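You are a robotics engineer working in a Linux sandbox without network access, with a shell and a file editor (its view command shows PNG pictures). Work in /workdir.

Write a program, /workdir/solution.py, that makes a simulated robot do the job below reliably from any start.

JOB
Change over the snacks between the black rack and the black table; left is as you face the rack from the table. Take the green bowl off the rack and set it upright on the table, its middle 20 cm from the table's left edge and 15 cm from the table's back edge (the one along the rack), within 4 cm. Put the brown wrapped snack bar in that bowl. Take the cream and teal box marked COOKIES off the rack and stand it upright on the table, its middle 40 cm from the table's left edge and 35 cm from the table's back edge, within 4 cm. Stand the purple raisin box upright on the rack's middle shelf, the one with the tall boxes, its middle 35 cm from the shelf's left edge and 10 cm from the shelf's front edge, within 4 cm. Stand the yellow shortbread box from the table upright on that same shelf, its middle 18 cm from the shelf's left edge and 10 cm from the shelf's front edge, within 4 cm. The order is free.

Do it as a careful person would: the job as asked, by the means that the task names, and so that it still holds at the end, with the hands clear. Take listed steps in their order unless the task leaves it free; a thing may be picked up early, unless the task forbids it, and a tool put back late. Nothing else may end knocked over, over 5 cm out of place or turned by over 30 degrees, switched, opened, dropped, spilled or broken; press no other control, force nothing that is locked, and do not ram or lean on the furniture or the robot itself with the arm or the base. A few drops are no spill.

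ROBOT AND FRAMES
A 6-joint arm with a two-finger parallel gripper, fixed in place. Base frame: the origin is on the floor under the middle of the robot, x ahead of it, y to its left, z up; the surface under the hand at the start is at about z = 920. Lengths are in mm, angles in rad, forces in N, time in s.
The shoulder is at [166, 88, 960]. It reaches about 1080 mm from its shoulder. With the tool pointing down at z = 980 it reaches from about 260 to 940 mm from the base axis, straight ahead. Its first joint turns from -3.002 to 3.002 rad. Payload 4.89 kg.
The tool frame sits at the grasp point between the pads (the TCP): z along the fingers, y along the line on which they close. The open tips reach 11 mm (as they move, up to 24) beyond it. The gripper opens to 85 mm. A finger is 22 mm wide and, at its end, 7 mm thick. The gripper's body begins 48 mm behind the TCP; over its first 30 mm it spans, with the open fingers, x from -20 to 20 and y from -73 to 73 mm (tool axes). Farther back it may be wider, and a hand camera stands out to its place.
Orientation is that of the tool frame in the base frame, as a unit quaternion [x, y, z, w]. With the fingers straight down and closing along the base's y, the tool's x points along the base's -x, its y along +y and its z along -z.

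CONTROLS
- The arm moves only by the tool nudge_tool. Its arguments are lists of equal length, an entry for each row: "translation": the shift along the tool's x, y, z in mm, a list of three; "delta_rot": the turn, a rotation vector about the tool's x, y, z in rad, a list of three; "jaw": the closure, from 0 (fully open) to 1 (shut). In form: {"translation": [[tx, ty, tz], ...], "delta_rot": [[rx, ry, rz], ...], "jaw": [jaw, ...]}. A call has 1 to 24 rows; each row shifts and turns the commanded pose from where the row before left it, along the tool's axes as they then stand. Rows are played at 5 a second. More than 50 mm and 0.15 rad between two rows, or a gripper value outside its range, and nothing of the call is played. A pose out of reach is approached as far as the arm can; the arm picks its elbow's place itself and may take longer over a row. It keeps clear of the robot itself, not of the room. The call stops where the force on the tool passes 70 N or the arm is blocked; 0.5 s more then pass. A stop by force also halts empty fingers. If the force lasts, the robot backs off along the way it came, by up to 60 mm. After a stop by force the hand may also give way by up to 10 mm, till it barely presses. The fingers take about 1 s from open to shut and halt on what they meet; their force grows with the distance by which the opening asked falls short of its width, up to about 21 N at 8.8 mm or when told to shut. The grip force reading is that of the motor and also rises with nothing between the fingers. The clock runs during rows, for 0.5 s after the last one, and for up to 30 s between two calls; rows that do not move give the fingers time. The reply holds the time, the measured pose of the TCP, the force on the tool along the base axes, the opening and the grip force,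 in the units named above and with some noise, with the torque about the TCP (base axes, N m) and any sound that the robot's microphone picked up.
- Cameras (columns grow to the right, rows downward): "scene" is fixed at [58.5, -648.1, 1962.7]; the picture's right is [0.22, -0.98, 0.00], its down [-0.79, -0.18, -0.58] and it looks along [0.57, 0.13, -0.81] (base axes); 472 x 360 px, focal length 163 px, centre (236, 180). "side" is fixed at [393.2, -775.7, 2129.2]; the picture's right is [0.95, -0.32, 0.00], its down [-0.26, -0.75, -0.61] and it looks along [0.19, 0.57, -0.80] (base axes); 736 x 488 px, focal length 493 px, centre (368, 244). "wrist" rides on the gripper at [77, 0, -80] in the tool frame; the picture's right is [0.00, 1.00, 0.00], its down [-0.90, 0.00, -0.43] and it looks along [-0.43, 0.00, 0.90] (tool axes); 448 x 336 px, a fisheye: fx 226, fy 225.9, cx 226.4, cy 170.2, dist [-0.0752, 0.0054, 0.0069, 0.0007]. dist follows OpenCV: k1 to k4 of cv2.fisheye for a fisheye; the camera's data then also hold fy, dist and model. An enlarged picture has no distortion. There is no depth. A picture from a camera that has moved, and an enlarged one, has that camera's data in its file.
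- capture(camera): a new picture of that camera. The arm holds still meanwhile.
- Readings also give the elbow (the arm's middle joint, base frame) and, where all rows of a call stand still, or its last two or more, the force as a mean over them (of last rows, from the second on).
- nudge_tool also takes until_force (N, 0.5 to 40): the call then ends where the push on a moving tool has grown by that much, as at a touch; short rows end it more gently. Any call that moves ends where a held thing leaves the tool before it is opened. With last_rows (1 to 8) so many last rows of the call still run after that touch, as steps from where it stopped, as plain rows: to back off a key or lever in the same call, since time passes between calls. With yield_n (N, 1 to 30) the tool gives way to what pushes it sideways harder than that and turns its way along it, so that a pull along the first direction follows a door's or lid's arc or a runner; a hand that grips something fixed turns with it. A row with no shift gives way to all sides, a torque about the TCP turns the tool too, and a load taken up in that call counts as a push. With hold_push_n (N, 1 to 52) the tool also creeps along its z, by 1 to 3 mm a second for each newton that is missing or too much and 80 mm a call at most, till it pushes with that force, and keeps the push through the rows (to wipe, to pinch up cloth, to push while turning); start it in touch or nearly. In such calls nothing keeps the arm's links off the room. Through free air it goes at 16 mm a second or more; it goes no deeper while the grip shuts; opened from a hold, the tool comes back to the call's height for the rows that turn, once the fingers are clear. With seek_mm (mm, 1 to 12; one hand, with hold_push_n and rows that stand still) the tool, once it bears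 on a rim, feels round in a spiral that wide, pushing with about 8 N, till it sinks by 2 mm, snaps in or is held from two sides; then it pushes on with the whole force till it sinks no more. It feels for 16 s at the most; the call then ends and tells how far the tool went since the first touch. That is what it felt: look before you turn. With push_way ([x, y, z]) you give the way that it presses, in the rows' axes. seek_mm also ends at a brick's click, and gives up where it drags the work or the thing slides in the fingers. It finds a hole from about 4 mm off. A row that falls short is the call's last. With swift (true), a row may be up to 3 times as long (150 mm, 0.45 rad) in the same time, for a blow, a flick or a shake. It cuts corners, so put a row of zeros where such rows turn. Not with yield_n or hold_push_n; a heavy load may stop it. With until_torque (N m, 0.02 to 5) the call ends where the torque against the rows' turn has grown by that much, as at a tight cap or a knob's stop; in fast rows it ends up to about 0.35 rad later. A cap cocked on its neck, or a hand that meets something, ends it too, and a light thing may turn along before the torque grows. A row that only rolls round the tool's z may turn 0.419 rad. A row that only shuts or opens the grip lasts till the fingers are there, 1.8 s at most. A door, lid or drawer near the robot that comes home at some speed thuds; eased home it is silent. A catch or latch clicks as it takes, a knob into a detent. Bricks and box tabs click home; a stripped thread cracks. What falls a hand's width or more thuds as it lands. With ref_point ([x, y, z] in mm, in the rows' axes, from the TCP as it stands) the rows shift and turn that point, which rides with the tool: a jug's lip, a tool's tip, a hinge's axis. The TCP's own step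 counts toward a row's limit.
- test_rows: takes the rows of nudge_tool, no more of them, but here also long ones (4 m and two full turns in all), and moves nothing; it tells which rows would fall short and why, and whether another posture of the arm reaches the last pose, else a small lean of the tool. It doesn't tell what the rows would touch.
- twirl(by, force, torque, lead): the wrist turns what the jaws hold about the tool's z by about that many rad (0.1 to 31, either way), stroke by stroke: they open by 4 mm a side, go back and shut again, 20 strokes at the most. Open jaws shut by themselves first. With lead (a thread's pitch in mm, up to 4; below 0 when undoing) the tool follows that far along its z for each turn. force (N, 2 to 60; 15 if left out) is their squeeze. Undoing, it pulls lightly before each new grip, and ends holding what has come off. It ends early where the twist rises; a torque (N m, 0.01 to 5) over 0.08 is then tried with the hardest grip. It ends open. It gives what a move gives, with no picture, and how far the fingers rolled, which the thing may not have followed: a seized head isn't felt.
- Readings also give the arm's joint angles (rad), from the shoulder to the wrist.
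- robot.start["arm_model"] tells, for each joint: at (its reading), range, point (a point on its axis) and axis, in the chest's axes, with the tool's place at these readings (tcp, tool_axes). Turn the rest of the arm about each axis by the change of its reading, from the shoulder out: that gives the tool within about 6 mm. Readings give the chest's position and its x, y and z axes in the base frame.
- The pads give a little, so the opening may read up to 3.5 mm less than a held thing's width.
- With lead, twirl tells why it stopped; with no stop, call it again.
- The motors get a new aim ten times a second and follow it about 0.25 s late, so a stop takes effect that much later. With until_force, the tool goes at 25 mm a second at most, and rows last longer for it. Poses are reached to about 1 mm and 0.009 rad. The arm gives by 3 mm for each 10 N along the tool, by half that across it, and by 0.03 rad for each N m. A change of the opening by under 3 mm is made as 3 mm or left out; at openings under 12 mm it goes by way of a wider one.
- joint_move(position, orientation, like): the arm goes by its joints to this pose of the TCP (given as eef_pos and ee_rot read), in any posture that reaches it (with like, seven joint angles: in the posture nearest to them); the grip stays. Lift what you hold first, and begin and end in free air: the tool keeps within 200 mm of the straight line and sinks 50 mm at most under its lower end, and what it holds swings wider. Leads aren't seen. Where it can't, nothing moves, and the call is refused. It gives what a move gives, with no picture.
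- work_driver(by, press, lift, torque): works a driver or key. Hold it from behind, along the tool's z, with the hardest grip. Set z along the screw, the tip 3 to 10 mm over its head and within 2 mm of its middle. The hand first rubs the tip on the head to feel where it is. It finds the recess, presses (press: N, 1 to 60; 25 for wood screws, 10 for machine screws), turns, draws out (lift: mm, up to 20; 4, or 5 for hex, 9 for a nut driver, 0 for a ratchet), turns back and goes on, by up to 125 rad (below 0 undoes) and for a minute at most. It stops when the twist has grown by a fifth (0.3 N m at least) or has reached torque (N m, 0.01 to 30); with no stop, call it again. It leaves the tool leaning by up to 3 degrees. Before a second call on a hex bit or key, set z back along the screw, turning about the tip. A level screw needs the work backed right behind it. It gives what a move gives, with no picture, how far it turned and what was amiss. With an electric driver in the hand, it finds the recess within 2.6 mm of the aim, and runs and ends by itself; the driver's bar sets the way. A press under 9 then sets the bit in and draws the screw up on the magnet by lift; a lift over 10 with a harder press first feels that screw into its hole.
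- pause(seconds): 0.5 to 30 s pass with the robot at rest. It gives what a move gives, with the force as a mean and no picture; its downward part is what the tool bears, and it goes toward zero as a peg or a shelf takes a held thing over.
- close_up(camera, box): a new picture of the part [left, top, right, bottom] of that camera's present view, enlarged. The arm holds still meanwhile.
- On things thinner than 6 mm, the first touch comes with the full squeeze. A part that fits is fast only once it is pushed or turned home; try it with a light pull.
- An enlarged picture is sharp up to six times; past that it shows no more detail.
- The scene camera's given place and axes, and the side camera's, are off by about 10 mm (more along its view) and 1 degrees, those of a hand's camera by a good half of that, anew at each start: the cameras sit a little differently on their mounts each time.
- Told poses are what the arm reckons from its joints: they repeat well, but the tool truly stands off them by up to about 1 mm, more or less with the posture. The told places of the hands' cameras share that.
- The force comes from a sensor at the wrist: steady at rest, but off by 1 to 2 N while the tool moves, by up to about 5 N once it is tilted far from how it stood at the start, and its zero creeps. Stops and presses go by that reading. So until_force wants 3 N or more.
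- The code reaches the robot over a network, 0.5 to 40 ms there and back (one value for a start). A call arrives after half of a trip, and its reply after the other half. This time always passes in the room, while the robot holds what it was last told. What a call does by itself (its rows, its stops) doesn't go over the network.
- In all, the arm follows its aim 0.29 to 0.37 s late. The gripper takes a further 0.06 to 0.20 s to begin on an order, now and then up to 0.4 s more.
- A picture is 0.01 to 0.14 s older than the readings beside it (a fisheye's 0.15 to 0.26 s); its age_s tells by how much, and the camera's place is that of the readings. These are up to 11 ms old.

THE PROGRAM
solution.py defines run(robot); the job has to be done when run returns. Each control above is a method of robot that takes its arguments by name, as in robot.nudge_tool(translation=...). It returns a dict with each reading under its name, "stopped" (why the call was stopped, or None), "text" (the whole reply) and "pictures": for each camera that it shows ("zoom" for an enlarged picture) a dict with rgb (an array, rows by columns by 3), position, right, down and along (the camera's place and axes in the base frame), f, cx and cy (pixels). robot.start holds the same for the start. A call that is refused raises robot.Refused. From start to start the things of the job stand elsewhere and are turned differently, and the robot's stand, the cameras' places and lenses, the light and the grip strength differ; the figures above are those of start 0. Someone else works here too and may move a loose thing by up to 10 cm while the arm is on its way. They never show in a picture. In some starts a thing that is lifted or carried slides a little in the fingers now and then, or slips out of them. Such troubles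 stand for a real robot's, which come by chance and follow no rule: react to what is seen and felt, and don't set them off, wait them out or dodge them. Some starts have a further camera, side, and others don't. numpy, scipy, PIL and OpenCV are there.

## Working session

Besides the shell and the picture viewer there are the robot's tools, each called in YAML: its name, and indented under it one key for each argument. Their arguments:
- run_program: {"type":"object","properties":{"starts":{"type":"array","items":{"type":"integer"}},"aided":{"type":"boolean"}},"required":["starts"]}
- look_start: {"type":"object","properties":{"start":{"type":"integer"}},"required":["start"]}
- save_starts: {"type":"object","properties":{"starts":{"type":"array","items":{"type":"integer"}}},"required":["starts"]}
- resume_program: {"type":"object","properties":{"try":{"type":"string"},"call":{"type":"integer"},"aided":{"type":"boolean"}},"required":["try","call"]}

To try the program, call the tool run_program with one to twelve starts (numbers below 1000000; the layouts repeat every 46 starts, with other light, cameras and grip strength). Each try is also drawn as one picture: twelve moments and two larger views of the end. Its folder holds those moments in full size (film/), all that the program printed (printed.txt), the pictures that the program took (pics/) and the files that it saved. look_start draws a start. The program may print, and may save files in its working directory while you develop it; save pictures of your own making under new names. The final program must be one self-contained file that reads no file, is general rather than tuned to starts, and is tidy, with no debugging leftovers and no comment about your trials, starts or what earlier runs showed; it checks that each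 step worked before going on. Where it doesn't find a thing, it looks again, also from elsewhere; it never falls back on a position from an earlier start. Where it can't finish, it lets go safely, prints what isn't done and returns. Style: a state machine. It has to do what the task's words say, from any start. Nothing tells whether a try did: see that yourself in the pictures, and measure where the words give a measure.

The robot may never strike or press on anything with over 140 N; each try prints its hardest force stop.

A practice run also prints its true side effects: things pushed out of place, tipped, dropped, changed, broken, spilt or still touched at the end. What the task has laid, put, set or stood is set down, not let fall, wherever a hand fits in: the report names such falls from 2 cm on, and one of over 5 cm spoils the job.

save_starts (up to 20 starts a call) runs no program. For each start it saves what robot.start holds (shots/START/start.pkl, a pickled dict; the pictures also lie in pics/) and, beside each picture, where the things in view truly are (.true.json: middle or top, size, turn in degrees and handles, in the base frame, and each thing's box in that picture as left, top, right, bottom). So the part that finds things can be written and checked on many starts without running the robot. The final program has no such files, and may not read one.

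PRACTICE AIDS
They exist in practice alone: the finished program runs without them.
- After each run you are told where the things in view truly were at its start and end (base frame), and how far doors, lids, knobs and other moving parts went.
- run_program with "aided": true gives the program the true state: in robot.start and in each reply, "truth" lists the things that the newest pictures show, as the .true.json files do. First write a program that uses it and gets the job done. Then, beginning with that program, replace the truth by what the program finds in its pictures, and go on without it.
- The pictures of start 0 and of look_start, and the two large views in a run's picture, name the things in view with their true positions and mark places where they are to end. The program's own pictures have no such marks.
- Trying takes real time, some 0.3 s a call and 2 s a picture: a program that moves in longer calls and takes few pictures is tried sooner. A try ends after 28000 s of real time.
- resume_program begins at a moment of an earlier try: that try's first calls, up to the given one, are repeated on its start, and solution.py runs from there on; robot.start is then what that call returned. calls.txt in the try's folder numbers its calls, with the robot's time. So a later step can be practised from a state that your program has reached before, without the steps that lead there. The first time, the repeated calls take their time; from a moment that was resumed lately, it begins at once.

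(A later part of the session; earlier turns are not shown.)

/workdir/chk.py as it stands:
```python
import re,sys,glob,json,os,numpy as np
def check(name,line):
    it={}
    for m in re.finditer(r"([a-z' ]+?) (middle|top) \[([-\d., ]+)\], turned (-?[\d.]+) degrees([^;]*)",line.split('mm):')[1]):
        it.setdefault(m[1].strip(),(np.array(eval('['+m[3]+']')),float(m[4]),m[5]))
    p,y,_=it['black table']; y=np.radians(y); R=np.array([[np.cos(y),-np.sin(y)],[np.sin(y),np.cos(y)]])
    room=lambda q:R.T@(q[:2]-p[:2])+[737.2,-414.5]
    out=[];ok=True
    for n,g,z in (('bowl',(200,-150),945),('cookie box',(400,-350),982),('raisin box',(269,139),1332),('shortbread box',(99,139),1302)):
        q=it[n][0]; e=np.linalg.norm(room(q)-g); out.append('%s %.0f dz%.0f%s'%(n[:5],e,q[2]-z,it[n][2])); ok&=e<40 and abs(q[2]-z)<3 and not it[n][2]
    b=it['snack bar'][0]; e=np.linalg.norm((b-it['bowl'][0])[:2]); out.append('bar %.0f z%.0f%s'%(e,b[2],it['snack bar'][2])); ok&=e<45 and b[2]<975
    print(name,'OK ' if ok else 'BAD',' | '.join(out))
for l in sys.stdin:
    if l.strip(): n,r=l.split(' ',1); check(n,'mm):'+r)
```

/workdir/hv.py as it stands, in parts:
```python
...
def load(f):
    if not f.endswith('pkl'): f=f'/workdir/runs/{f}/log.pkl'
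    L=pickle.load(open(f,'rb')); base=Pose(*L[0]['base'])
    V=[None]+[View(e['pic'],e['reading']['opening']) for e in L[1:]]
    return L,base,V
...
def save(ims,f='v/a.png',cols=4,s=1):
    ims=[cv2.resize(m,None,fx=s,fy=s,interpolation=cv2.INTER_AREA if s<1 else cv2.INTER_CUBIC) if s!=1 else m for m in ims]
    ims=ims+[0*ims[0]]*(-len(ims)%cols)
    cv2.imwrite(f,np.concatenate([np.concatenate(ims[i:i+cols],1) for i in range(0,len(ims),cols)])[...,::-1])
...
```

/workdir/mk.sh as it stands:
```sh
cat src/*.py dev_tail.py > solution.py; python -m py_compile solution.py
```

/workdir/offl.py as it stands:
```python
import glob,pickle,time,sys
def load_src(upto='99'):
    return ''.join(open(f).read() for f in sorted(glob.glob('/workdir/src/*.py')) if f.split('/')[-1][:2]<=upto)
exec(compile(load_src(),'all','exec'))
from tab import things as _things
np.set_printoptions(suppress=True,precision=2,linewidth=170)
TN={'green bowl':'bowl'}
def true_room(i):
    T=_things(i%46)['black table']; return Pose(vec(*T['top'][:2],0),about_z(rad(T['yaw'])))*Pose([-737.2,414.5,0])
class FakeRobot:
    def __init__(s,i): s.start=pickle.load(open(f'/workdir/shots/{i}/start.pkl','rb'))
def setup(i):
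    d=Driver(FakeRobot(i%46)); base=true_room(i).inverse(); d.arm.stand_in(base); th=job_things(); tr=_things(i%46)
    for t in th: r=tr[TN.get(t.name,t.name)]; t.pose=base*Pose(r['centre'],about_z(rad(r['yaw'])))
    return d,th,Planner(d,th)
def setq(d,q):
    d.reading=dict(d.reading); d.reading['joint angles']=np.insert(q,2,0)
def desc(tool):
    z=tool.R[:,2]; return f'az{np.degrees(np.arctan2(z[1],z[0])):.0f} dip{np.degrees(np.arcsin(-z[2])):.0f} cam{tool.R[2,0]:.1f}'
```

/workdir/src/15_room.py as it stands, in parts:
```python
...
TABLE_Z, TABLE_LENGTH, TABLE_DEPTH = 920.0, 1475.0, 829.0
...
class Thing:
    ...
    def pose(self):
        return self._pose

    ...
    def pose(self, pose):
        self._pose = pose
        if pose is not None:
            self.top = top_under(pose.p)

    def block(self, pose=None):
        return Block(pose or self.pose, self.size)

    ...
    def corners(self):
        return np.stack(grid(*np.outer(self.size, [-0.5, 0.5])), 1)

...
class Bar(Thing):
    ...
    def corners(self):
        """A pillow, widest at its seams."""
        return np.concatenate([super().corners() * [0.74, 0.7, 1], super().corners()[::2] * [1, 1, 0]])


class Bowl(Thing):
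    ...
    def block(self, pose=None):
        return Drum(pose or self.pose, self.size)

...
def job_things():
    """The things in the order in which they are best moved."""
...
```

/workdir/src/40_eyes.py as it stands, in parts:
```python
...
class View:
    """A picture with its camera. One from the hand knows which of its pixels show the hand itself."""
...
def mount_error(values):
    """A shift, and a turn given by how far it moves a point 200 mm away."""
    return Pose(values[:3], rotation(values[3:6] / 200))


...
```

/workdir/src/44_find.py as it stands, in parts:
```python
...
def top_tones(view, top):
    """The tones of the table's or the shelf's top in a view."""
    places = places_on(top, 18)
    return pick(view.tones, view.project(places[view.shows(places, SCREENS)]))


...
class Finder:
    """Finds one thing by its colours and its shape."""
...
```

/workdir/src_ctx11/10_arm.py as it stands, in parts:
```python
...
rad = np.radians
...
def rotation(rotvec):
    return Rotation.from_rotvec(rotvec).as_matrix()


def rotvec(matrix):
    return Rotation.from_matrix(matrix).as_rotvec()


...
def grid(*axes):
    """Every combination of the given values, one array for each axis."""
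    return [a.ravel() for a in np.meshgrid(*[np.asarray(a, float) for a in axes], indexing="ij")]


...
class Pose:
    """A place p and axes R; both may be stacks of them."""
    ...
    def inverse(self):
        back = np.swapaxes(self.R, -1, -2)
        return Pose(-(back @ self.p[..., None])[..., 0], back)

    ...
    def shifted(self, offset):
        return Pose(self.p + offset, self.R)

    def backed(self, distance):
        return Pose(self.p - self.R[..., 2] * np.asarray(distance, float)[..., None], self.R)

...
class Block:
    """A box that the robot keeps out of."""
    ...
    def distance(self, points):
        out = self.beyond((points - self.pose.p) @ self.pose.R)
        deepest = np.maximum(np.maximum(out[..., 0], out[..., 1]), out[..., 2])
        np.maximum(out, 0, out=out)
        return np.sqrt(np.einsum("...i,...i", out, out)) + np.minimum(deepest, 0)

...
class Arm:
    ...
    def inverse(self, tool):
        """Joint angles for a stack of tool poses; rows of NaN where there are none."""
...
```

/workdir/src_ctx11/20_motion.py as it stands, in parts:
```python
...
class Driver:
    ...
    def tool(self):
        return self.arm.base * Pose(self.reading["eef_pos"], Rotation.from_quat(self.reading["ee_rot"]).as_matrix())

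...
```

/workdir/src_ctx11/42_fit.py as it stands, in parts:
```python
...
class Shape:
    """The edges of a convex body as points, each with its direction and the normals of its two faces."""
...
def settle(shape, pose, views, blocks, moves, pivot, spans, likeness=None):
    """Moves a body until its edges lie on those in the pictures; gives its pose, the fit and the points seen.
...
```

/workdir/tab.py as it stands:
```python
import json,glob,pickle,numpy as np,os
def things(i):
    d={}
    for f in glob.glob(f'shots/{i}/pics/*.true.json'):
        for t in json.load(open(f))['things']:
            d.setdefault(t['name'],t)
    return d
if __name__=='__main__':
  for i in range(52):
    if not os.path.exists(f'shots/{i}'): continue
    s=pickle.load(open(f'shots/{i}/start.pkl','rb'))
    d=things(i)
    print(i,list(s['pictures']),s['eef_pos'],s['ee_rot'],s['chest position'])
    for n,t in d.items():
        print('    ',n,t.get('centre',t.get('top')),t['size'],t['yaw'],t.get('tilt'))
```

```bash
cd /workdir && cat > bb2.py <<'E'
import pickle,numpy as np
from PIL import Image,ImageDraw
B=pickle.load(open('bb.pkl','rb'))
W=Image.new('RGB',(130*13,200*8))
for k,b in enumerate(B[:104]):
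    im=Image.fromarray(np.ascontiguousarray(b['e']['pic']['rgb'])).crop((146,70,306,316)).resize((130,200)); 
    R=b['e']['hold'][1]
    ImageDraw.Draw(im).text((2,2),f"{k} {np.degrees(np.arcsin(R[2,0]))*np.sign(R[0,0]):.0f} {b['e']['hold'][0][0]:.0f}",fill='yellow'); W.paste(im,(130*(k%13),200*(k//13)))
W.save('v/bb.png')
E
python bb2.py
```

```text
(no output)
```

View /workdir/v/bb.png

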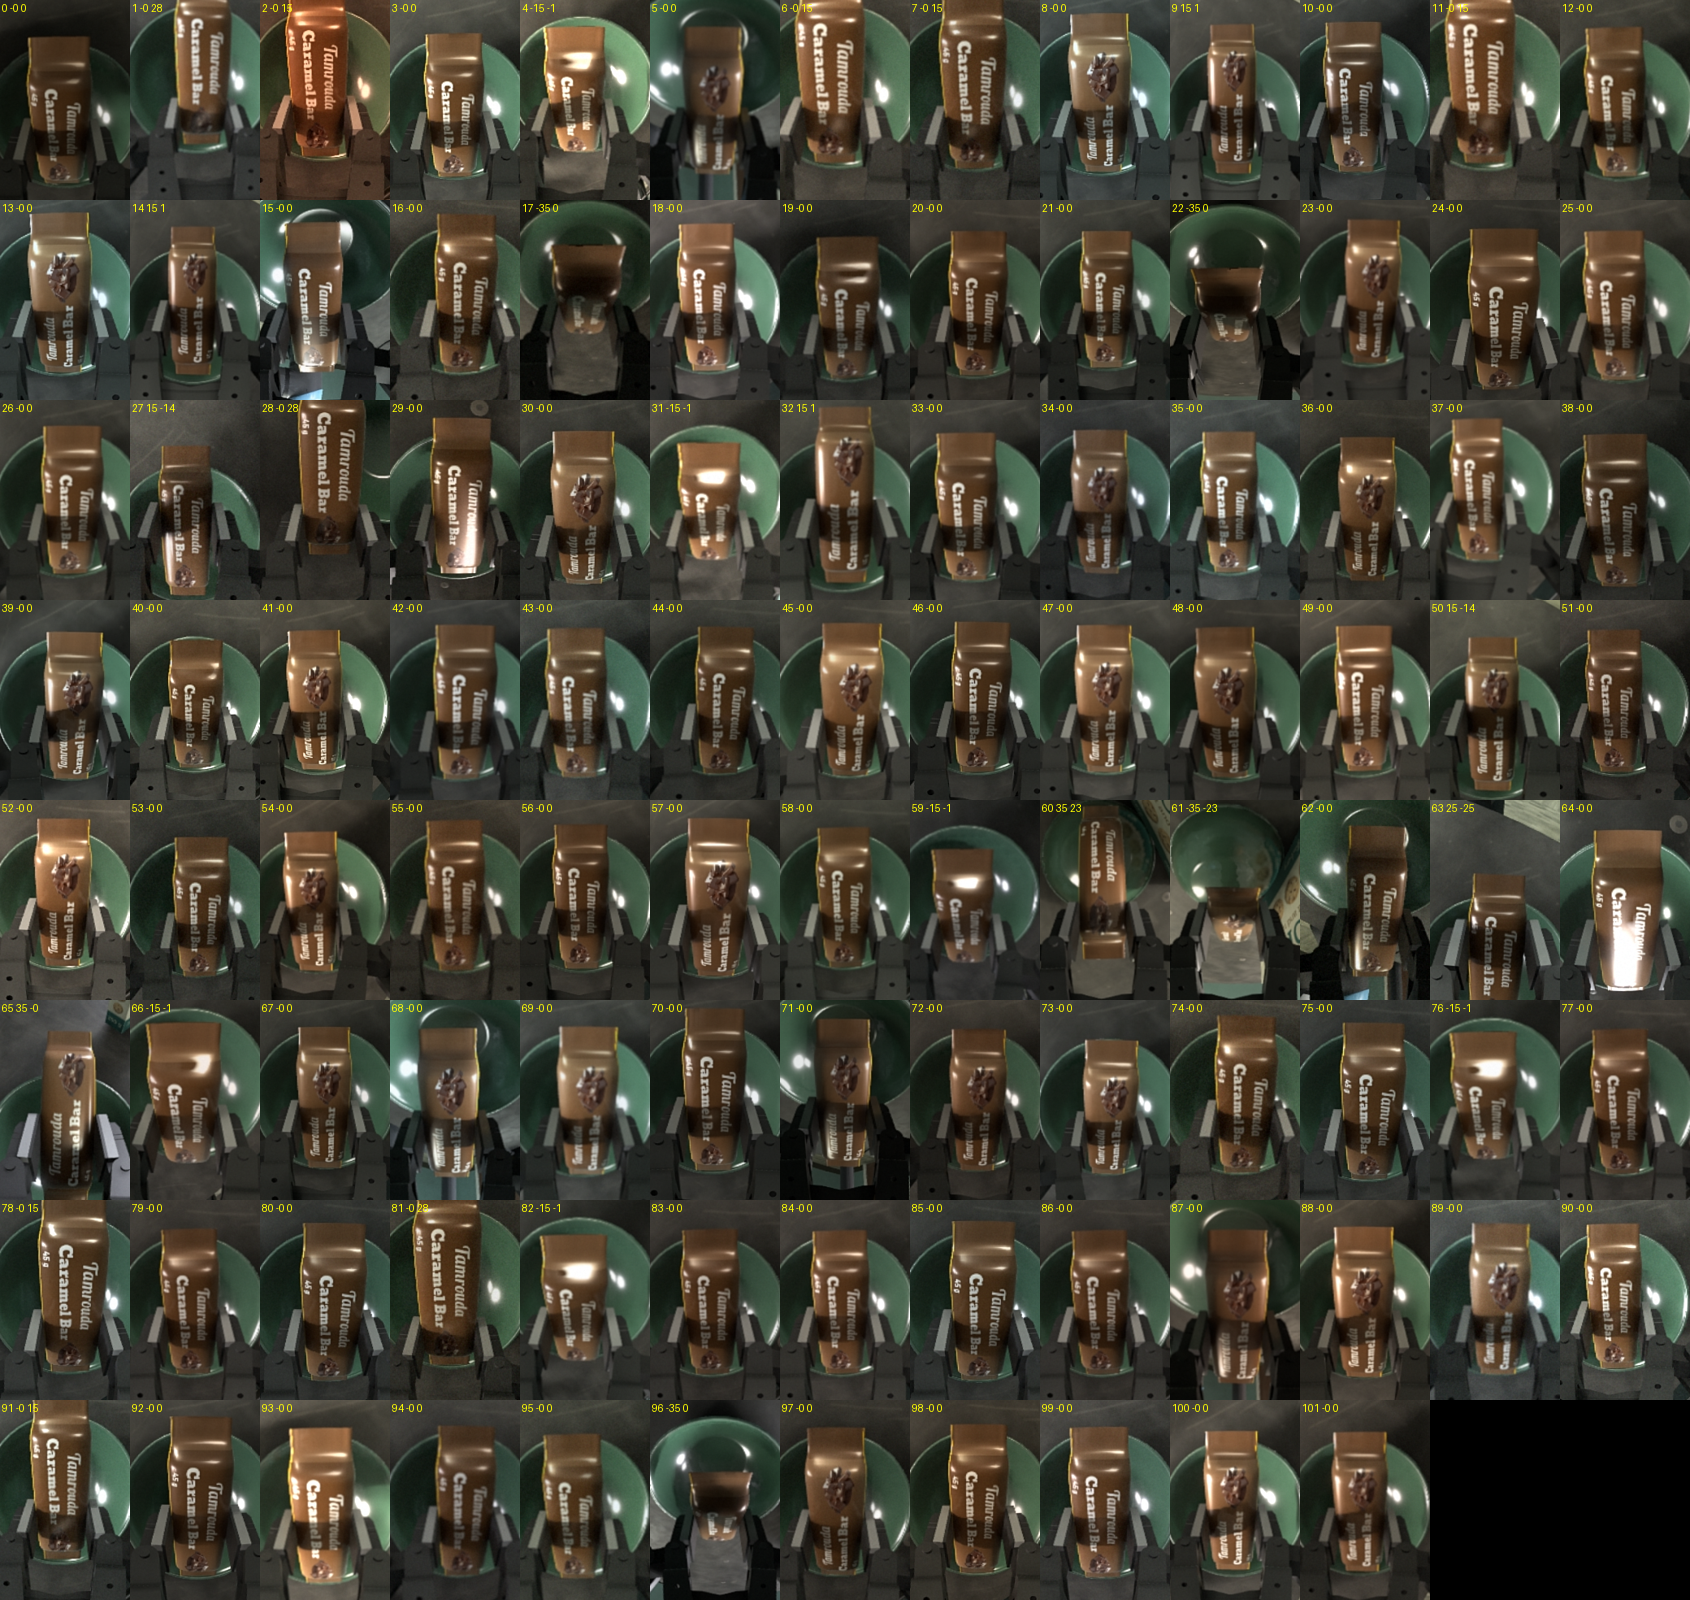

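```bash
cd /workdir && cp solution.py final_069.py && sh mk.sh && grep -n "^MISPLACE\|^UPSET\|^RESUME\|^WEAK" solution.py
```

```text
2107:WEAK={}
2108:UPSET={}
2109:RESUME=None
2110:MISPLACE=None
```

run_program:
  starts: [317]
  aided: true

```text
start 317: the program ran to its end; ended at 573 s after 242 calls; force stops 0; side effects: none; picture: runs/070_start317/film.png
truly, at the start (base frame, mm): bowl middle [572.0, 699.0, 1290.0], turned -173.0 degrees; black table top [1017.0, 35.0, 920.0], turned 0.0 degrees; cookie box middle [767.0, 618.0, 1327.0], turned -125.0 degrees; raisin box middle [542.0, 101.0, 987.0], turned -93.0 degrees; rack's box shelf top [633.0, 799.0, 1265.0], turned 0.0 degrees; shortbread box middle [832.0, 183.0, 957.0], turned 96.0 degrees; snack bar middle [770.0, 365.0, 931.0], turned -159.0 degrees
truly, at the end (base frame, mm): bowl middle [480.0, 307.0, 945.0], turned -67.0 degrees; black table top [1017.0, 35.0, 920.0], turned 0.0 degrees; cookie box middle [677.0, 98.0, 982.0], turned 70.0 degrees; raisin box middle [547.0, 590.0, 1332.0], turned -90.0 degrees; rack's box shelf top [633.0, 799.0, 1265.0], turned 0.0 degrees; shortbread box middle [376.0, 589.0, 1302.0], turned 140.0 degrees; snack bar middle [471.0, 302.0, 959.0], turned -151.0 degrees; mug middle [648.0, 519.0, 1614.0], turned -53.0 degrees; bowl middle [809.0, 530.0, 1602.0], turned 0.0 degrees; kettle corn box middle [945.0, 584.0, 1345.0], turned 86.0 degrees
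truly, parts that move: pastry box flap turns from 0 (shut) to 170 (open) degrees: -0 at the start, -0 to -0 on the way, -0 at the end; left table drawer slides from 0 (shut) to 330 (open) mm: 0 at the start, 0 to 0 on the way, 0 at the end
All done.
t 573 real 526 pics 54 room [2.4 0.2 0.2]
```

```bash
cd /workdir && cp final_069.py solution.py && grep -A14 "PLAN snack" runs/070_start317/notes.txt | cut -c1-200; python - <<'E'
import pickle,numpy as np
from PIL import Image
L=pickle.load(open('/workdir/runs/070_start317/log.pkl','rb'))
k=[i for i,e in enumerate(L) if 'check_bowl' in e.get('caller',[])][0]
print(L[k]['hold'])
W=Image.new('RGB',(896,672))
for j,i in enumerate((k-1,k)): W.paste(Image.fromarray(np.ascontiguousarray(L[i]['pic']['rgb'])),(448*j,0))
for j,i in enumerate((286,294)): W.paste(Image.open(f'/workdir/runs/069_start317/pics/{i}_wrist.png').convert('RGB'),(448*j,336))
W.save('/workdir/v/a.png')
E
```

```text
[470] PLAN snack bar az22 dip90 cam-0.0 cost0 lowFalse to [ 191. -149.  964.]
[476]   follow 44 snack bar same err [ 2.3 -0.6  0.6]
[484]    ask 38.2 38.5 0.1
[485]    ask 30.5 33.5 14.6
[487]    ask 39.7 39.5 0.0
[488]    ask 32.0 33.5 5.1
[490]    ask 38.1 38.0 0.1
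[491]    ask 30.4 33.5 14.3
[491] took 33.5 14.3 give 0.32
[499]   follow 45 green bowl same err [-2.2  0.7  0. ]
[505] down dz -2.5 [-0.2 -0.6  1.9] 33.2 14.3
[528]   search 47 green bowl 2 merit 1.62 [ 204. -142.  944.] yaw 0 tilt 0 err [-0.   1.6  0. ]
[543]   search 49 cookie box 2 merit 2.08 [ 398. -352.  982.] yaw 70 tilt 0 err [-1.8  1.6 -0.3]
[554]   search 51 shortbread box 2 merit 1.92 [  97.  136. 1302.] yaw 140 tilt 0 err [-0.9  2.6 -0.6]
[573]   search 53 raisin box 2 merit 1.83 [ 269.  138. 1332.] yaw 89 tilt 0 err [ 2.1  0.4 -1.2]
(array([ 0.  ,  0.  , 17.45]), array([[-1.00000000e+00,  9.04473923e-18, -6.12323400e-17],
       [-9.04473923e-18,  1.00000000e+00,  0.00000000e+00],
       [ 6.12323400e-17, -1.34295685e-33, -1.00000000e+00]]))
```

View /workdir/v/a.png

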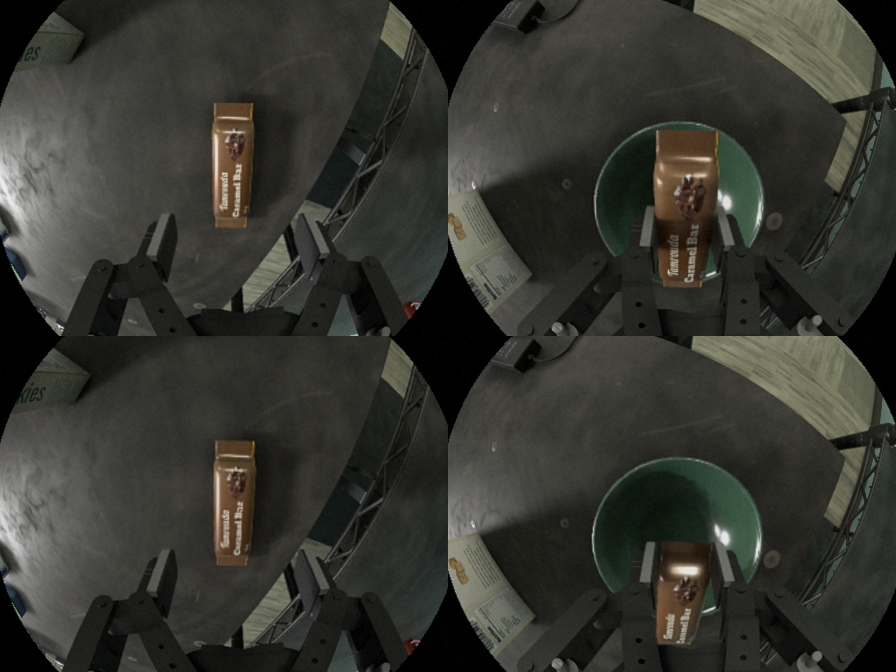

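```bash
cd /workdir && cat > bb3.py <<'E'
from offl import *
import json,sys
from PIL import Image
B=pickle.load(open('bb.pkl','rb'))
L=pickle.load(open('runs/070_start317/log.pkl','rb')); e=[e for e in L[1:] if 'check_bowl' in e['caller']][0]
B.append(dict(run='070',e=e))
e2=dict(e); p=json.load(open('runs/069_start317/pics/294_wrist.json')); p['rgb']=np.asarray(Image.open('runs/069_start317/pics/294_wrist.png').convert('RGB'))
e2['pic']={**e['pic'],'rgb':p['rgb']}; B.append(dict(run='069',e=e2))
bar=job_things()[-1]
def scene(e):
    base=Pose(*e['mybase']); v=View(e['pic']); v.camera=base*v.told*mount_error(e['mount'])
    r=e['reading']; tool=base*Pose(r['eef_pos'],Rotation.from_quat(r['ee_rot']).as_matrix())
    t=top_tones(v,TABLE_Z); g=t-t[:,1:2]; cast=np.percentile(g,60,axis=0)
    return v,tool,cast
def fit(v,tool,cast,gripped):
    likeness=Finder(bar,cast).likeness(TABLE_Z); shape=Shape(bar.corners()*[1,1-1/bar.width,1],5)
    palm=Block(tool*Pose([0,0,-100]),[60,150,100]); pose,moves=tool*gripped,np.kron(np.diag([1,1/110]),tool.R.T); axis=tool.R[:,1]
    guesses=[(Pose(tool.p+pose.R[:,0]*s,rotation(axis*w))*pose.shifted(-tool.p),12,0.) for w,s in zip(*grid(rad([-40,-20,0,20,40]),[-40,-20,0,20,40]))]
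    res=[]
    for guess,first,bonus in [(pose,4,.05)]+guesses:
        for span in (first,first/2,3):
            for free,reach in (([0,2,4],span),([1,3,5],2)):
                guess,f,count=settle(shape,guess,[v],[palm],moves[free],tool.p,[reach],likeness)
        h=tool.inverse()*guess
        res.append((f,count,(h.p-gripped.p).round(),round(np.degrees(rotvec(h.R@gripped.R.T)[1])),round(float(bar.block(guess).distance(tool.backed(-12).p)))))
    return res
for k in range(int(sys.argv[1]),len(B),2):
    b=B[k]; v,tool,cast=scene(b['e']); t=time.time(); r=fit(v,tool,cast,Pose(*b['e']['hold']))
    ok=[x for x in r[1:] if x[1]>15 and x[4]<4]; far=[x for x in ok if np.linalg.norm(x[2])>14 or abs(x[3])>14]; f=max(far,key=lambda x:x[0])
    print(k,b['run'][:3],'own %.2f'%r[0][0],'| far %.2f'%f[0],*f[1:],'d %.2f'%(f[0]-r[0][0]),'%.1fs'%(time.time()-t),flush=True)
E
(OMP_NUM_THREADS=1 python bb3.py 0 > o1.txt &  OMP_NUM_THREADS=1 python bb3.py 1 > o2.txt; wait); cat o1.txt o2.txt | awk '{print $(NF-1), $0}' | sort -rn | head -22; cat o1.txt o2.txt | sort -k4 -n | head -8; wc -l o1.txt o2.txt
```

```text
0.40 103 069 own 0.87 | far 1.27 39 [-48.  -4.  -1.] -1 -6 d 0.40 0.9s
0.09 72 059 own 1.12 | far 1.21 45 [-50.  -2.   4.] 15 -6 d 0.09 0.7s
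0.09 50 058 own 1.11 | far 1.20 39 [-33.   0.  -5.] 20 -6 d 0.09 0.8s
0.07 102 070 own 1.22 | far 1.29 49 [-43.  -1.   1.] 15 -5 d 0.07 0.9s
0.05 70 059 own 1.13 | far 1.18 49 [-32.   1.   0.] 11 -10 d 0.05 0.7s
0.05 34 055 own 1.19 | far 1.24 47 [-44.  -3.   2.] 15 -6 d 0.05 1.0s
0.04 8 052 own 1.14 | far 1.18 57 [-45.   1.   6.] 17 -8 d 0.04 1.0s
0.03 47 057 own 1.20 | far 1.23 55 [-32.  -2.   1.] 17 -8 d 0.03 1.1s
0.03 29 054 own 1.12 | far 1.15 53 [ 2.  1. -3.] -15 -9 d 0.03 0.8s
0.03 100 068 own 1.18 | far 1.21 43 [-43.  -1.   2.] 9 -10 d 0.03 1.0s
0.02 71 059 own 1.19 | far 1.21 43 [  2.   2. -11.] -19 -5 d 0.02 1.0s
0.02 56 058 own 1.21 | far 1.23 39 [-47.  -1.   2.] 13 -8 d 0.02 0.6s
0.02 41 055 own 1.21 | far 1.23 49 [-16.   0.  -2.] 2 -8 d 0.02 1.0s
0.02 32 055 own 1.13 | far 1.14 42 [-45.   0.  -8.] 18 -9 d 0.02 0.9s
0.02 30 054 own 1.15 | far 1.17 70 [-15.  -3.   5.] 5 -2 d 0.02 1.2s
0.02 27 054 own 1.21 | far 1.24 45 [ 2.  0. -3.] -17 -3 d 0.02 0.7s
0.02 17 053 own 1.03 | far 1.05 69 [-21.  -2.  14.] 11 -8 d 0.02 1.0s
0.02 14 053 own 1.18 | far 1.20 47 [15. -1. -7.] -32 0 d 0.02 0.8s
0.01 87 067 own 1.11 | far 1.13 48 [  7.   2. -16.] -35 2 d 0.01 1.2s
0.01 73 059 own 1.21 | far 1.22 70 [-15.  -1.  -4.] 15 -8 d 0.01 1.2s
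0.01 63 059 own 1.26 | far 1.27 38 [-26.   1. -10.] 9 -8 d 0.01 0.8s
0.01 58 058 own 1.26 | far 1.28 45 [-22.  -1.  -3.] 4 -9 d 0.01 0.6s
103 069 own 0.87 | far 1.27 39 [-48.  -4.  -1.] -1 -6 d 0.40 0.9s
22 054 own 0.95 | far 0.84 48 [-22.   0. -15.] -44 -10 d -0.11 0.9s
66 059 own 1.00 | far 0.95 49 [ -0.   1. -23.] -30 3 d -0.05 0.8s
61 059 own 1.02 | far 1.01 69 [-19.  -4.  14.] 7 -4 d -0.02 1.0s
17 053 own 1.03 | far 1.05 69 [-21.  -2.  14.] 11 -8 d 0.02 1.0s
64 059 own 1.03 | far 0.98 51 [  2.   0. -14.] -24 -2 d -0.05 0.7s
82 064 own 1.08 | far 0.99 69 [-16.  -2.  -4.] 23 -3 d -0.09 0.7s
76 061 own 1.09 | far 0.98 69 [-18.  -1.  -1.] 23 -4 d -0.11 0.9s
  52 o1.txt
  52 o2.txt
 104 total
```

```bash
cd /workdir && cat src/*.py | cmp - solution.py && cmp solution.py runs/069_start310/solution.py && echo same
```

```text
same
```

run_program:
  starts: [322,323,324,325,326,327,328,329,330,331,332,333]

```text
start 322: the program ran to its end; ended at 579 s after 238 calls; force stops 0; side effects: none; picture: runs/071_start322/film.png
truly, at the start (base frame, mm): bowl middle [742.0, -40.0, 1290.0], turned 131.0 degrees; black table top [709.0, -729.0, 920.0], turned -45.0 degrees; cookie box middle [948.0, -120.0, 1327.0], turned 121.0 degrees; raisin box middle [422.0, -276.0, 987.0], turned -146.0 degrees; rack's box shelf top [977.0, 82.0, 1265.0], turned -45.0 degrees; shortbread box middle [680.0, -490.0, 957.0], turned -156.0 degrees; snack bar middle [716.0, -252.0, 931.0], turned 5.0 degrees
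truly, at the end (base frame, mm): bowl middle [518.0, -164.0, 945.0], turned -126.0 degrees; black table top [709.0, -729.0, 920.0], turned -45.0 degrees; cookie box middle [517.0, -448.0, 982.0], turned 25.0 degrees; raisin box middle [771.0, -8.0, 1332.0], turned -135.0 degrees; rack's box shelf top [977.0, 82.0, 1265.0], turned -45.0 degrees; shortbread box middle [651.0, 113.0, 1302.0], turned -105.0 degrees; snack bar middle [508.0, -161.0, 958.0], turned -15.0 degrees; mug middle [790.0, -126.0, 1614.0], turned -98.0 degrees; bowl middle [911.0, -233.0, 1602.0], turned -45.0 degrees; kettle corn box middle [1046.0, -291.0, 1345.0], turned 41.0 degrees
truly, parts that move: pastry box flap turns from 0 (shut) to 170 (open) degrees: -0 at the start, -0 to -0 on the way, -0 at the end; left table drawer slides from 0 (shut) to 330 (open) mm: 0 at the start, 0 to 0 on the way, 0 at the end
All done.

start 323: the program ran to its end; ended at 894 s after 381 calls; force stops 0; side effects: none; picture: runs/071_start323/film.png
truly, at the start (base frame, mm): bowl middle [769.0, -549.0, 1290.0], turned -2.0 degrees; black table top [86.0, -967.0, 920.0], turned -90.0 degrees; cookie box middle [696.0, -708.0, 1327.0], turned 31.0 degrees; raisin box middle [214.0, -473.0, 987.0], turned -57.0 degrees; rack's box shelf top [849.0, -583.0, 1265.0], turned -90.0 degrees; shortbread box middle [318.0, -779.0, 957.0], turned -4.0 degrees; snack bar middle [377.0, -660.0, 931.0], turned -56.0 degrees
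truly, at the end (base frame, mm): bowl middle [354.0, -430.0, 945.0], turned 109.0 degrees; black table top [86.0, -967.0, 920.0], turned -90.0 degrees; cookie box middle [150.0, -629.0, 982.0], turned 20.0 degrees; raisin box middle [640.0, -497.0, 1332.0], turned 150.0 degrees; rack's box shelf top [849.0, -583.0, 1265.0], turned -90.0 degrees; shortbread box middle [642.0, -327.0, 1302.0], turned 39.0 degrees; snack bar middle [348.0, -424.0, 959.0], turned -45.0 degrees; mug middle [569.0, -598.0, 1614.0], turned -143.0 degrees; bowl middle [580.0, -759.0, 1602.0], turned -90.0 degrees
truly, parts that move: pastry box flap turns from 0 (shut) to 170 (open) degrees: -0 at the start, -0 to -0 on the way, -0 at the end
carry: the snack bar has left the fingers
The raisin box has shifted in the fingers.
The raisin box has shifted in the fingers.
The raisin box has shifted in the fingers.
carry: the raisin box has left the fingers
All done.

start 324: the program ran to its end; ended at 721 s after 312 calls; force stops 0; side effects: none; picture: runs/071_start324/film.png
truly, at the start (base frame, mm): bowl middle [822.0, -92.0, 1290.0], turned -45.0 degrees; black table top [745.0, -764.0, 920.0], turned -45.0 degrees; cookie box middle [903.0, -246.0, 1327.0], turned -50.0 degrees; raisin box middle [496.0, -336.0, 987.0], turned -141.0 degrees; rack's box shelf top [1012.0, 47.0, 1265.0], turned -45.0 degrees; shortbread box middle [759.0, -481.0, 957.0], turned -38.0 degrees; snack bar middle [694.0, -229.0, 931.0], turned 36.0 degrees
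truly, at the end (base frame, mm): bowl middle [550.0, -195.0, 945.0], turned 96.0 degrees; black table top [745.0, -764.0, 920.0], turned -45.0 degrees; cookie box middle [548.0, -483.0, 982.0], turned 45.0 degrees; raisin box middle [803.0, -41.0, 1332.0], turned -145.0 degrees; rack's box shelf top [1012.0, 47.0, 1265.0], turned -45.0 degrees; shortbread box middle [686.0, 81.0, 1302.0], turned 26.0 degrees; snack bar middle [539.0, -193.0, 958.0], turned 0.0 degrees; mug middle [825.0, -161.0, 1614.0], turned -98.0 degrees; bowl middle [947.0, -268.0, 1602.0], turned -45.0 degrees
The cookie box has shifted in the fingers.
carry: the shortbread box has left the fingers
All done.

start 325: the program ran to its end; ended at 670 s after 291 calls; force stops 0; side effects: none; picture: runs/071_start325/film.png
truly, at the start (base frame, mm): bowl middle [769.0, -11.0, 1290.0], turned 132.0 degrees; black table top [745.0, -764.0, 920.0], turned -45.0 degrees; cookie box middle [957.0, -164.0, 1327.0], turned 12.0 degrees; raisin box middle [436.0, -331.0, 987.0], turned -122.0 degrees; rack's box shelf top [1012.0, 47.0, 1265.0], turned -45.0 degrees; shortbread box middle [721.0, -509.0, 957.0], turned 45.0 degrees; snack bar middle [731.0, -312.0, 931.0], turned 23.0 degrees
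truly, at the end (base frame, mm): bowl middle [556.0, -193.0, 945.0], turned -123.0 degrees; black table top [745.0, -764.0, 920.0], turned -45.0 degrees; cookie box middle [551.0, -478.0, 982.0], turned 35.0 degrees; raisin box middle [805.0, -40.0, 1332.0], turned -145.0 degrees; rack's box shelf top [1012.0, 47.0, 1265.0], turned -45.0 degrees; shortbread box middle [686.0, 86.0, 1302.0], turned 85.0 degrees; snack bar middle [546.0, -188.0, 958.0], turned -15.0 degrees; mug middle [825.0, -161.0, 1614.0], turned -98.0 degrees; bowl middle [947.0, -268.0, 1602.0], turned -45.0 degrees; kettle corn box middle [1081.0, -326.0, 1345.0], turned 41.0 degrees
truly, parts that move: pastry box flap turns from 0 (shut) to 170 (open) degrees: -0 at the start, -0 to -0 on the way, -0 at the end
The green bowl is not where it was.
carry: the shortbread box has left the fingers
All done.

start 326: the program ran to its end; ended at 779 s after 291 calls; force stops 0; side effects: none; picture: runs/071_start326/film.png
truly, at the start (base frame, mm): bowl middle [643.0, -546.0, 1290.0], turned 139.0 degrees; black table top [-14.0, -1017.0, 920.0], turned -90.0 degrees; cookie box middle [576.0, -779.0, 1327.0], turned 38.0 degrees; raisin box middle [53.0, -528.0, 987.0], turned -22.0 degrees; rack's box shelf top [749.0, -633.0, 1265.0], turned -90.0 degrees; shortbread box middle [127.0, -827.0, 957.0], turned 15.0 degrees; snack bar middle [377.0, -762.0, 931.0], turned -78.0 degrees
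truly, at the end (base frame, mm): bowl middle [252.0, -480.0, 945.0], turned -131.0 degrees; black table top [-14.0, -1017.0, 920.0], turned -90.0 degrees; cookie box middle [52.0, -678.0, 982.0], turned 10.0 degrees; raisin box middle [542.0, -549.0, 1332.0], turned 180.0 degrees; rack's box shelf top [749.0, -633.0, 1265.0], turned -90.0 degrees; shortbread box middle [535.0, -379.0, 1302.0], turned 170.0 degrees; snack bar middle [265.0, -481.0, 958.0], turned 180.0 degrees; mug middle [469.0, -648.0, 1614.0], turned -143.0 degrees; bowl middle [480.0, -809.0, 1602.0], turned -90.0 degrees
truly, parts that move: pastry box flap turns from 0 (shut) to 170 (open) degrees: -0 at the start, -0 to -0 on the way, -0 at the end
The shortbread box has shifted in the fingers.
All done.

start 327: the program ran to its end; ended at 702 s after 282 calls; force stops 0; side effects: none; picture: runs/071_start327/film.png
truly, at the start (base frame, mm): bowl middle [940.0, 11.0, 1290.0], turned 103.0 degrees; black table top [815.0, -764.0, 920.0], turned -45.0 degrees; cookie box middle [964.0, -234.0, 1327.0], turned -46.0 degrees; raisin box middle [504.0, -322.0, 987.0], turned -54.0 degrees; rack's box shelf top [1083.0, 47.0, 1265.0], turned -45.0 degrees; shortbread box middle [792.0, -509.0, 957.0], turned 45.0 degrees; snack bar middle [752.0, -341.0, 931.0], turned -81.0 degrees
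truly, at the end (base frame, mm): bowl middle [627.0, -200.0, 945.0], turned -157.0 degrees; black table top [815.0, -764.0, 920.0], turned -45.0 degrees; cookie box middle [617.0, -485.0, 982.0], turned 45.0 degrees; raisin box middle [876.0, -43.0, 1332.0], turned 35.0 degrees; rack's box shelf top [1083.0, 47.0, 1265.0], turned -45.0 degrees; shortbread box middle [758.0, 78.0, 1302.0], turned 75.0 degrees; snack bar middle [619.0, -199.0, 960.0], turned 180.0 degrees; mug middle [896.0, -161.0, 1614.0], turned -98.0 degrees; bowl middle [1018.0, -268.0, 1602.0], turned -45.0 degrees; kettle corn box middle [1152.0, -326.0, 1345.0], turned 41.0 degrees
truly, parts that move: left table drawer slides from 0 (shut) to 330 (open) mm: 0 at the start, 0 to 0 on the way, 0 at the end
lift: the green bowl has left the fingers
The cookie box has shifted in the fingers.
All done.

start 328: the program ran to its end; ended at 595 s after 244 calls; force stops 0; side effects: none; picture: runs/071_start328/film.png
truly, at the start (base frame, mm): bowl middle [963.0, 114.0, 1290.0], turned -79.0 degrees; black table top [815.0, -694.0, 920.0], turned -45.0 degrees; cookie box middle [1001.0, -144.0, 1327.0], turned 19.0 degrees; raisin box middle [501.0, -254.0, 987.0], turned -9.0 degrees; rack's box shelf top [1083.0, 118.0, 1265.0], turned -45.0 degrees; shortbread box middle [828.0, -415.0, 957.0], turned 58.0 degrees; snack bar middle [771.0, -174.0, 931.0], turned 55.0 degrees
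truly, at the end (base frame, mm): bowl middle [623.0, -123.0, 945.0], turned 21.0 degrees; black table top [815.0, -694.0, 920.0], turned -45.0 degrees; cookie box middle [623.0, -408.0, 982.0], turned 45.0 degrees; raisin box middle [876.0, 31.0, 1332.0], turned -125.0 degrees; rack's box shelf top [1083.0, 118.0, 1265.0], turned -45.0 degrees; shortbread box middle [753.0, 153.0, 1302.0], turned 86.0 degrees; snack bar middle [615.0, -122.0, 959.0], turned 0.0 degrees; mug middle [896.0, -90.0, 1614.0], turned -98.0 degrees; bowl middle [1018.0, -197.0, 1602.0], turned -45.0 degrees; kettle corn box middle [1152.0, -255.0, 1345.0], turned 41.0 degrees; mug middle [1131.0, -325.0, 1613.0], turned -97.0 degrees
truly, parts that move: pastry box flap turns from 0 (shut) to 170 (open) degrees: -0 at the start, -0 to -0 on the way, -0 at the end; left table drawer slides from 0 (shut) to 330 (open) mm: 0 at the start, 0 to 0 on the way, 0 at the end
All done.

start 329: the program ran to its end; ended at 653 s after 273 calls; force stops 0; side effects: none; picture: runs/071_start329/film.png
truly, at the start (base frame, mm): bowl middle [565.0, 519.0, 1290.0], turned 83.0 degrees; black table top [1017.0, -15.0, 920.0], turned 0.0 degrees; cookie box middle [760.0, 550.0, 1327.0], turned 72.0 degrees; raisin box middle [509.0, -22.0, 987.0], turned -115.0 degrees; rack's box shelf top [633.0, 749.0, 1265.0], turned 0.0 degrees; shortbread box middle [837.0, 94.0, 957.0], turned -54.0 degrees; snack bar middle [635.0, 361.0, 931.0], turned -6.0 degrees
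truly, at the end (base frame, mm): bowl middle [475.0, 250.0, 945.0], turned -138.0 degrees; black table top [1017.0, -15.0, 920.0], turned 0.0 degrees; cookie box middle [676.0, 52.0, 982.0], turned 89.0 degrees; raisin box middle [545.0, 540.0, 1332.0], turned -91.0 degrees; rack's box shelf top [633.0, 749.0, 1265.0], turned 0.0 degrees; shortbread box middle [376.0, 537.0, 1302.0], turned 110.0 degrees; snack bar middle [468.0, 239.0, 957.0], turned -121.0 degrees; mug middle [648.0, 469.0, 1614.0], turned -53.0 degrees; bowl middle [809.0, 480.0, 1602.0], turned 0.0 degrees
truly, parts that move: pastry box flap turns from 0 (shut) to 170 (open) degrees: -0 at the start, -0 to -0 on the way, -0 at the end; left table drawer slides from 0 (shut) to 330 (open) mm: 0 at the start, 0 to 0 on the way, 0 at the end
carry: the raisin box has left the fingers
All done.

start 330: the program ran to its end; ended at 644 s after 280 calls; force stops 0; side effects: none; picture: runs/071_start330/film.png
truly, at the start (base frame, mm): bowl middle [833.0, 14.0, 1290.0], turned 30.0 degrees; black table top [815.0, -694.0, 920.0], turned -45.0 degrees; cookie box middle [1052.0, -120.0, 1327.0], turned 2.0 degrees; raisin box middle [559.0, -271.0, 987.0], turned -49.0 degrees; rack's box shelf top [1083.0, 118.0, 1265.0], turned -45.0 degrees; shortbread box middle [803.0, -442.0, 957.0], turned -168.0 degrees; snack bar middle [855.0, -259.0, 931.0], turned 77.0 degrees
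truly, at the end (base frame, mm): bowl middle [625.0, -122.0, 945.0], turned 141.0 degrees; black table top [815.0, -694.0, 920.0], turned -45.0 degrees; cookie box middle [620.0, -406.0, 982.0], turned 65.0 degrees; raisin box middle [876.0, 32.0, 1332.0], turned 5.0 degrees; rack's box shelf top [1083.0, 118.0, 1265.0], turned -45.0 degrees; shortbread box middle [755.0, 153.0, 1302.0], turned -146.0 degrees; snack bar middle [615.0, -119.0, 958.0], turned -16.0 degrees; mug middle [896.0, -90.0, 1614.0], turned -98.0 degrees; bowl middle [1018.0, -197.0, 1602.0], turned -45.0 degrees
All done.

start 331: the program ran to its end; ended at 619 s after 249 calls; force stops 0; side effects: none; picture: runs/071_start331/film.png
truly, at the start (base frame, mm): bowl middle [709.0, -116.0, 1290.0], turned -55.0 degrees; black table top [674.0, -835.0, 920.0], turned -45.0 degrees; cookie box middle [901.0, -267.0, 1327.0], turned 102.0 degrees; raisin box middle [314.0, -474.0, 987.0], turned -9.0 degrees; rack's box shelf top [942.0, -24.0, 1265.0], turned -45.0 degrees; shortbread box middle [622.0, -626.0, 957.0], turned -131.0 degrees; snack bar middle [728.0, -425.0, 931.0], turned -62.0 degrees
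truly, at the end (base frame, mm): bowl middle [481.0, -269.0, 945.0], turned 30.0 degrees; black table top [674.0, -835.0, 920.0], turned -45.0 degrees; cookie box middle [472.0, -558.0, 982.0], turned -156.0 degrees; raisin box middle [736.0, -114.0, 1332.0], turned -136.0 degrees; rack's box shelf top [942.0, -24.0, 1265.0], turned -45.0 degrees; shortbread box middle [613.0, 6.0, 1302.0], turned -105.0 degrees; snack bar middle [473.0, -258.0, 957.0], turned -60.0 degrees; mug middle [754.0, -232.0, 1614.0], turned -98.0 degrees; bowl middle [876.0, -339.0, 1602.0], turned -45.0 degrees
truly, parts that move: pastry box flap turns from 0 (shut) to 170 (open) degrees: -0 at the start, -0 to -0 on the way, -0 at the end; left table drawer slides from 0 (shut) to 330 (open) mm: 0 at the start, 0 to 0 on the way, 0 at the end
The cookie box has shifted in the fingers.
The cookie box has shifted in the fingers.
The shortbread box has shifted in the fingers.
All done.

start 332: the program ran to its end; ended at 843 s after 344 calls; force stops 0; side effects: none; picture: runs/071_start332/film.png
truly, at the start (base frame, mm): bowl middle [1018.0, 126.0, 1290.0], turned -41.0 degrees; black table top [886.0, -694.0, 920.0], turned -45.0 degrees; cookie box middle [1100.0, -106.0, 1327.0], turned 120.0 degrees; raisin box middle [571.0, -314.0, 987.0], turned 125.0 degrees; rack's box shelf top [1154.0, 118.0, 1265.0], turned -45.0 degrees; shortbread box middle [863.0, -438.0, 957.0], turned 45.0 degrees; snack bar middle [795.0, -66.0, 931.0], turned -35.0 degrees
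truly, at the end (base frame, mm): bowl middle [692.0, -127.0, 945.0], turned 71.0 degrees; black table top [886.0, -694.0, 920.0], turned -45.0 degrees; cookie box middle [694.0, -409.0, 982.0], turned -135.0 degrees; raisin box middle [943.0, 28.0, 1332.0], turned -165.0 degrees; rack's box shelf top [1154.0, 118.0, 1265.0], turned -45.0 degrees; shortbread box middle [824.0, 149.0, 1302.0], turned 75.0 degrees; snack bar middle [696.0, -117.0, 958.0], turned -105.0 degrees; mug middle [967.0, -90.0, 1614.0], turned -98.0 degrees; bowl middle [1088.0, -197.0, 1602.0], turned -45.0 degrees
truly, parts that move: pastry box flap turns from 0 (shut) to 170 (open) degrees: -0 at the start, -0 to -0 on the way, -0 at the end
carry: the bowl is not where it was
All done.

start 333: the program ran to its end; ended at 742 s after 318 calls; force stops 0; side effects: none; picture: runs/071_start333/film.png
truly, at the start (base frame, mm): bowl middle [856.0, -32.0, 1290.0], turned 59.0 degrees; black table top [780.0, -729.0, 920.0], turned -45.0 degrees; cookie box middle [995.0, -155.0, 1327.0], turned 165.0 degrees; raisin box middle [479.0, -349.0, 987.0], turned -140.0 degrees; rack's box shelf top [1048.0, 82.0, 1265.0], turned -45.0 degrees; shortbread box middle [725.0, -530.0, 957.0], turned 67.0 degrees; snack bar middle [844.0, -292.0, 931.0], turned -158.0 degrees
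truly, at the end (base frame, mm): bowl middle [586.0, -161.0, 945.0], turned -176.0 degrees; black table top [780.0, -729.0, 920.0], turned -45.0 degrees; cookie box middle [567.0, -458.0, 982.0], turned -145.0 degrees; raisin box middle [835.0, -12.0, 1332.0], turned -145.0 degrees; rack's box shelf top [1048.0, 82.0, 1265.0], turned -45.0 degrees; shortbread box middle [720.0, 114.0, 1302.0], turned -125.0 degrees; snack bar middle [576.0, -156.0, 958.0], turned 165.0 degrees; mug middle [860.0, -126.0, 1614.0], turned -98.0 degrees; bowl middle [982.0, -233.0, 1602.0], turned -45.0 degrees
The cookie box has shifted in the fingers.
carry: the shortbread box has left the fingers
The shortbread box is not where it was.
The shortbread box is not where it was.
The raisin box has shifted in the fingers.
All done.
```

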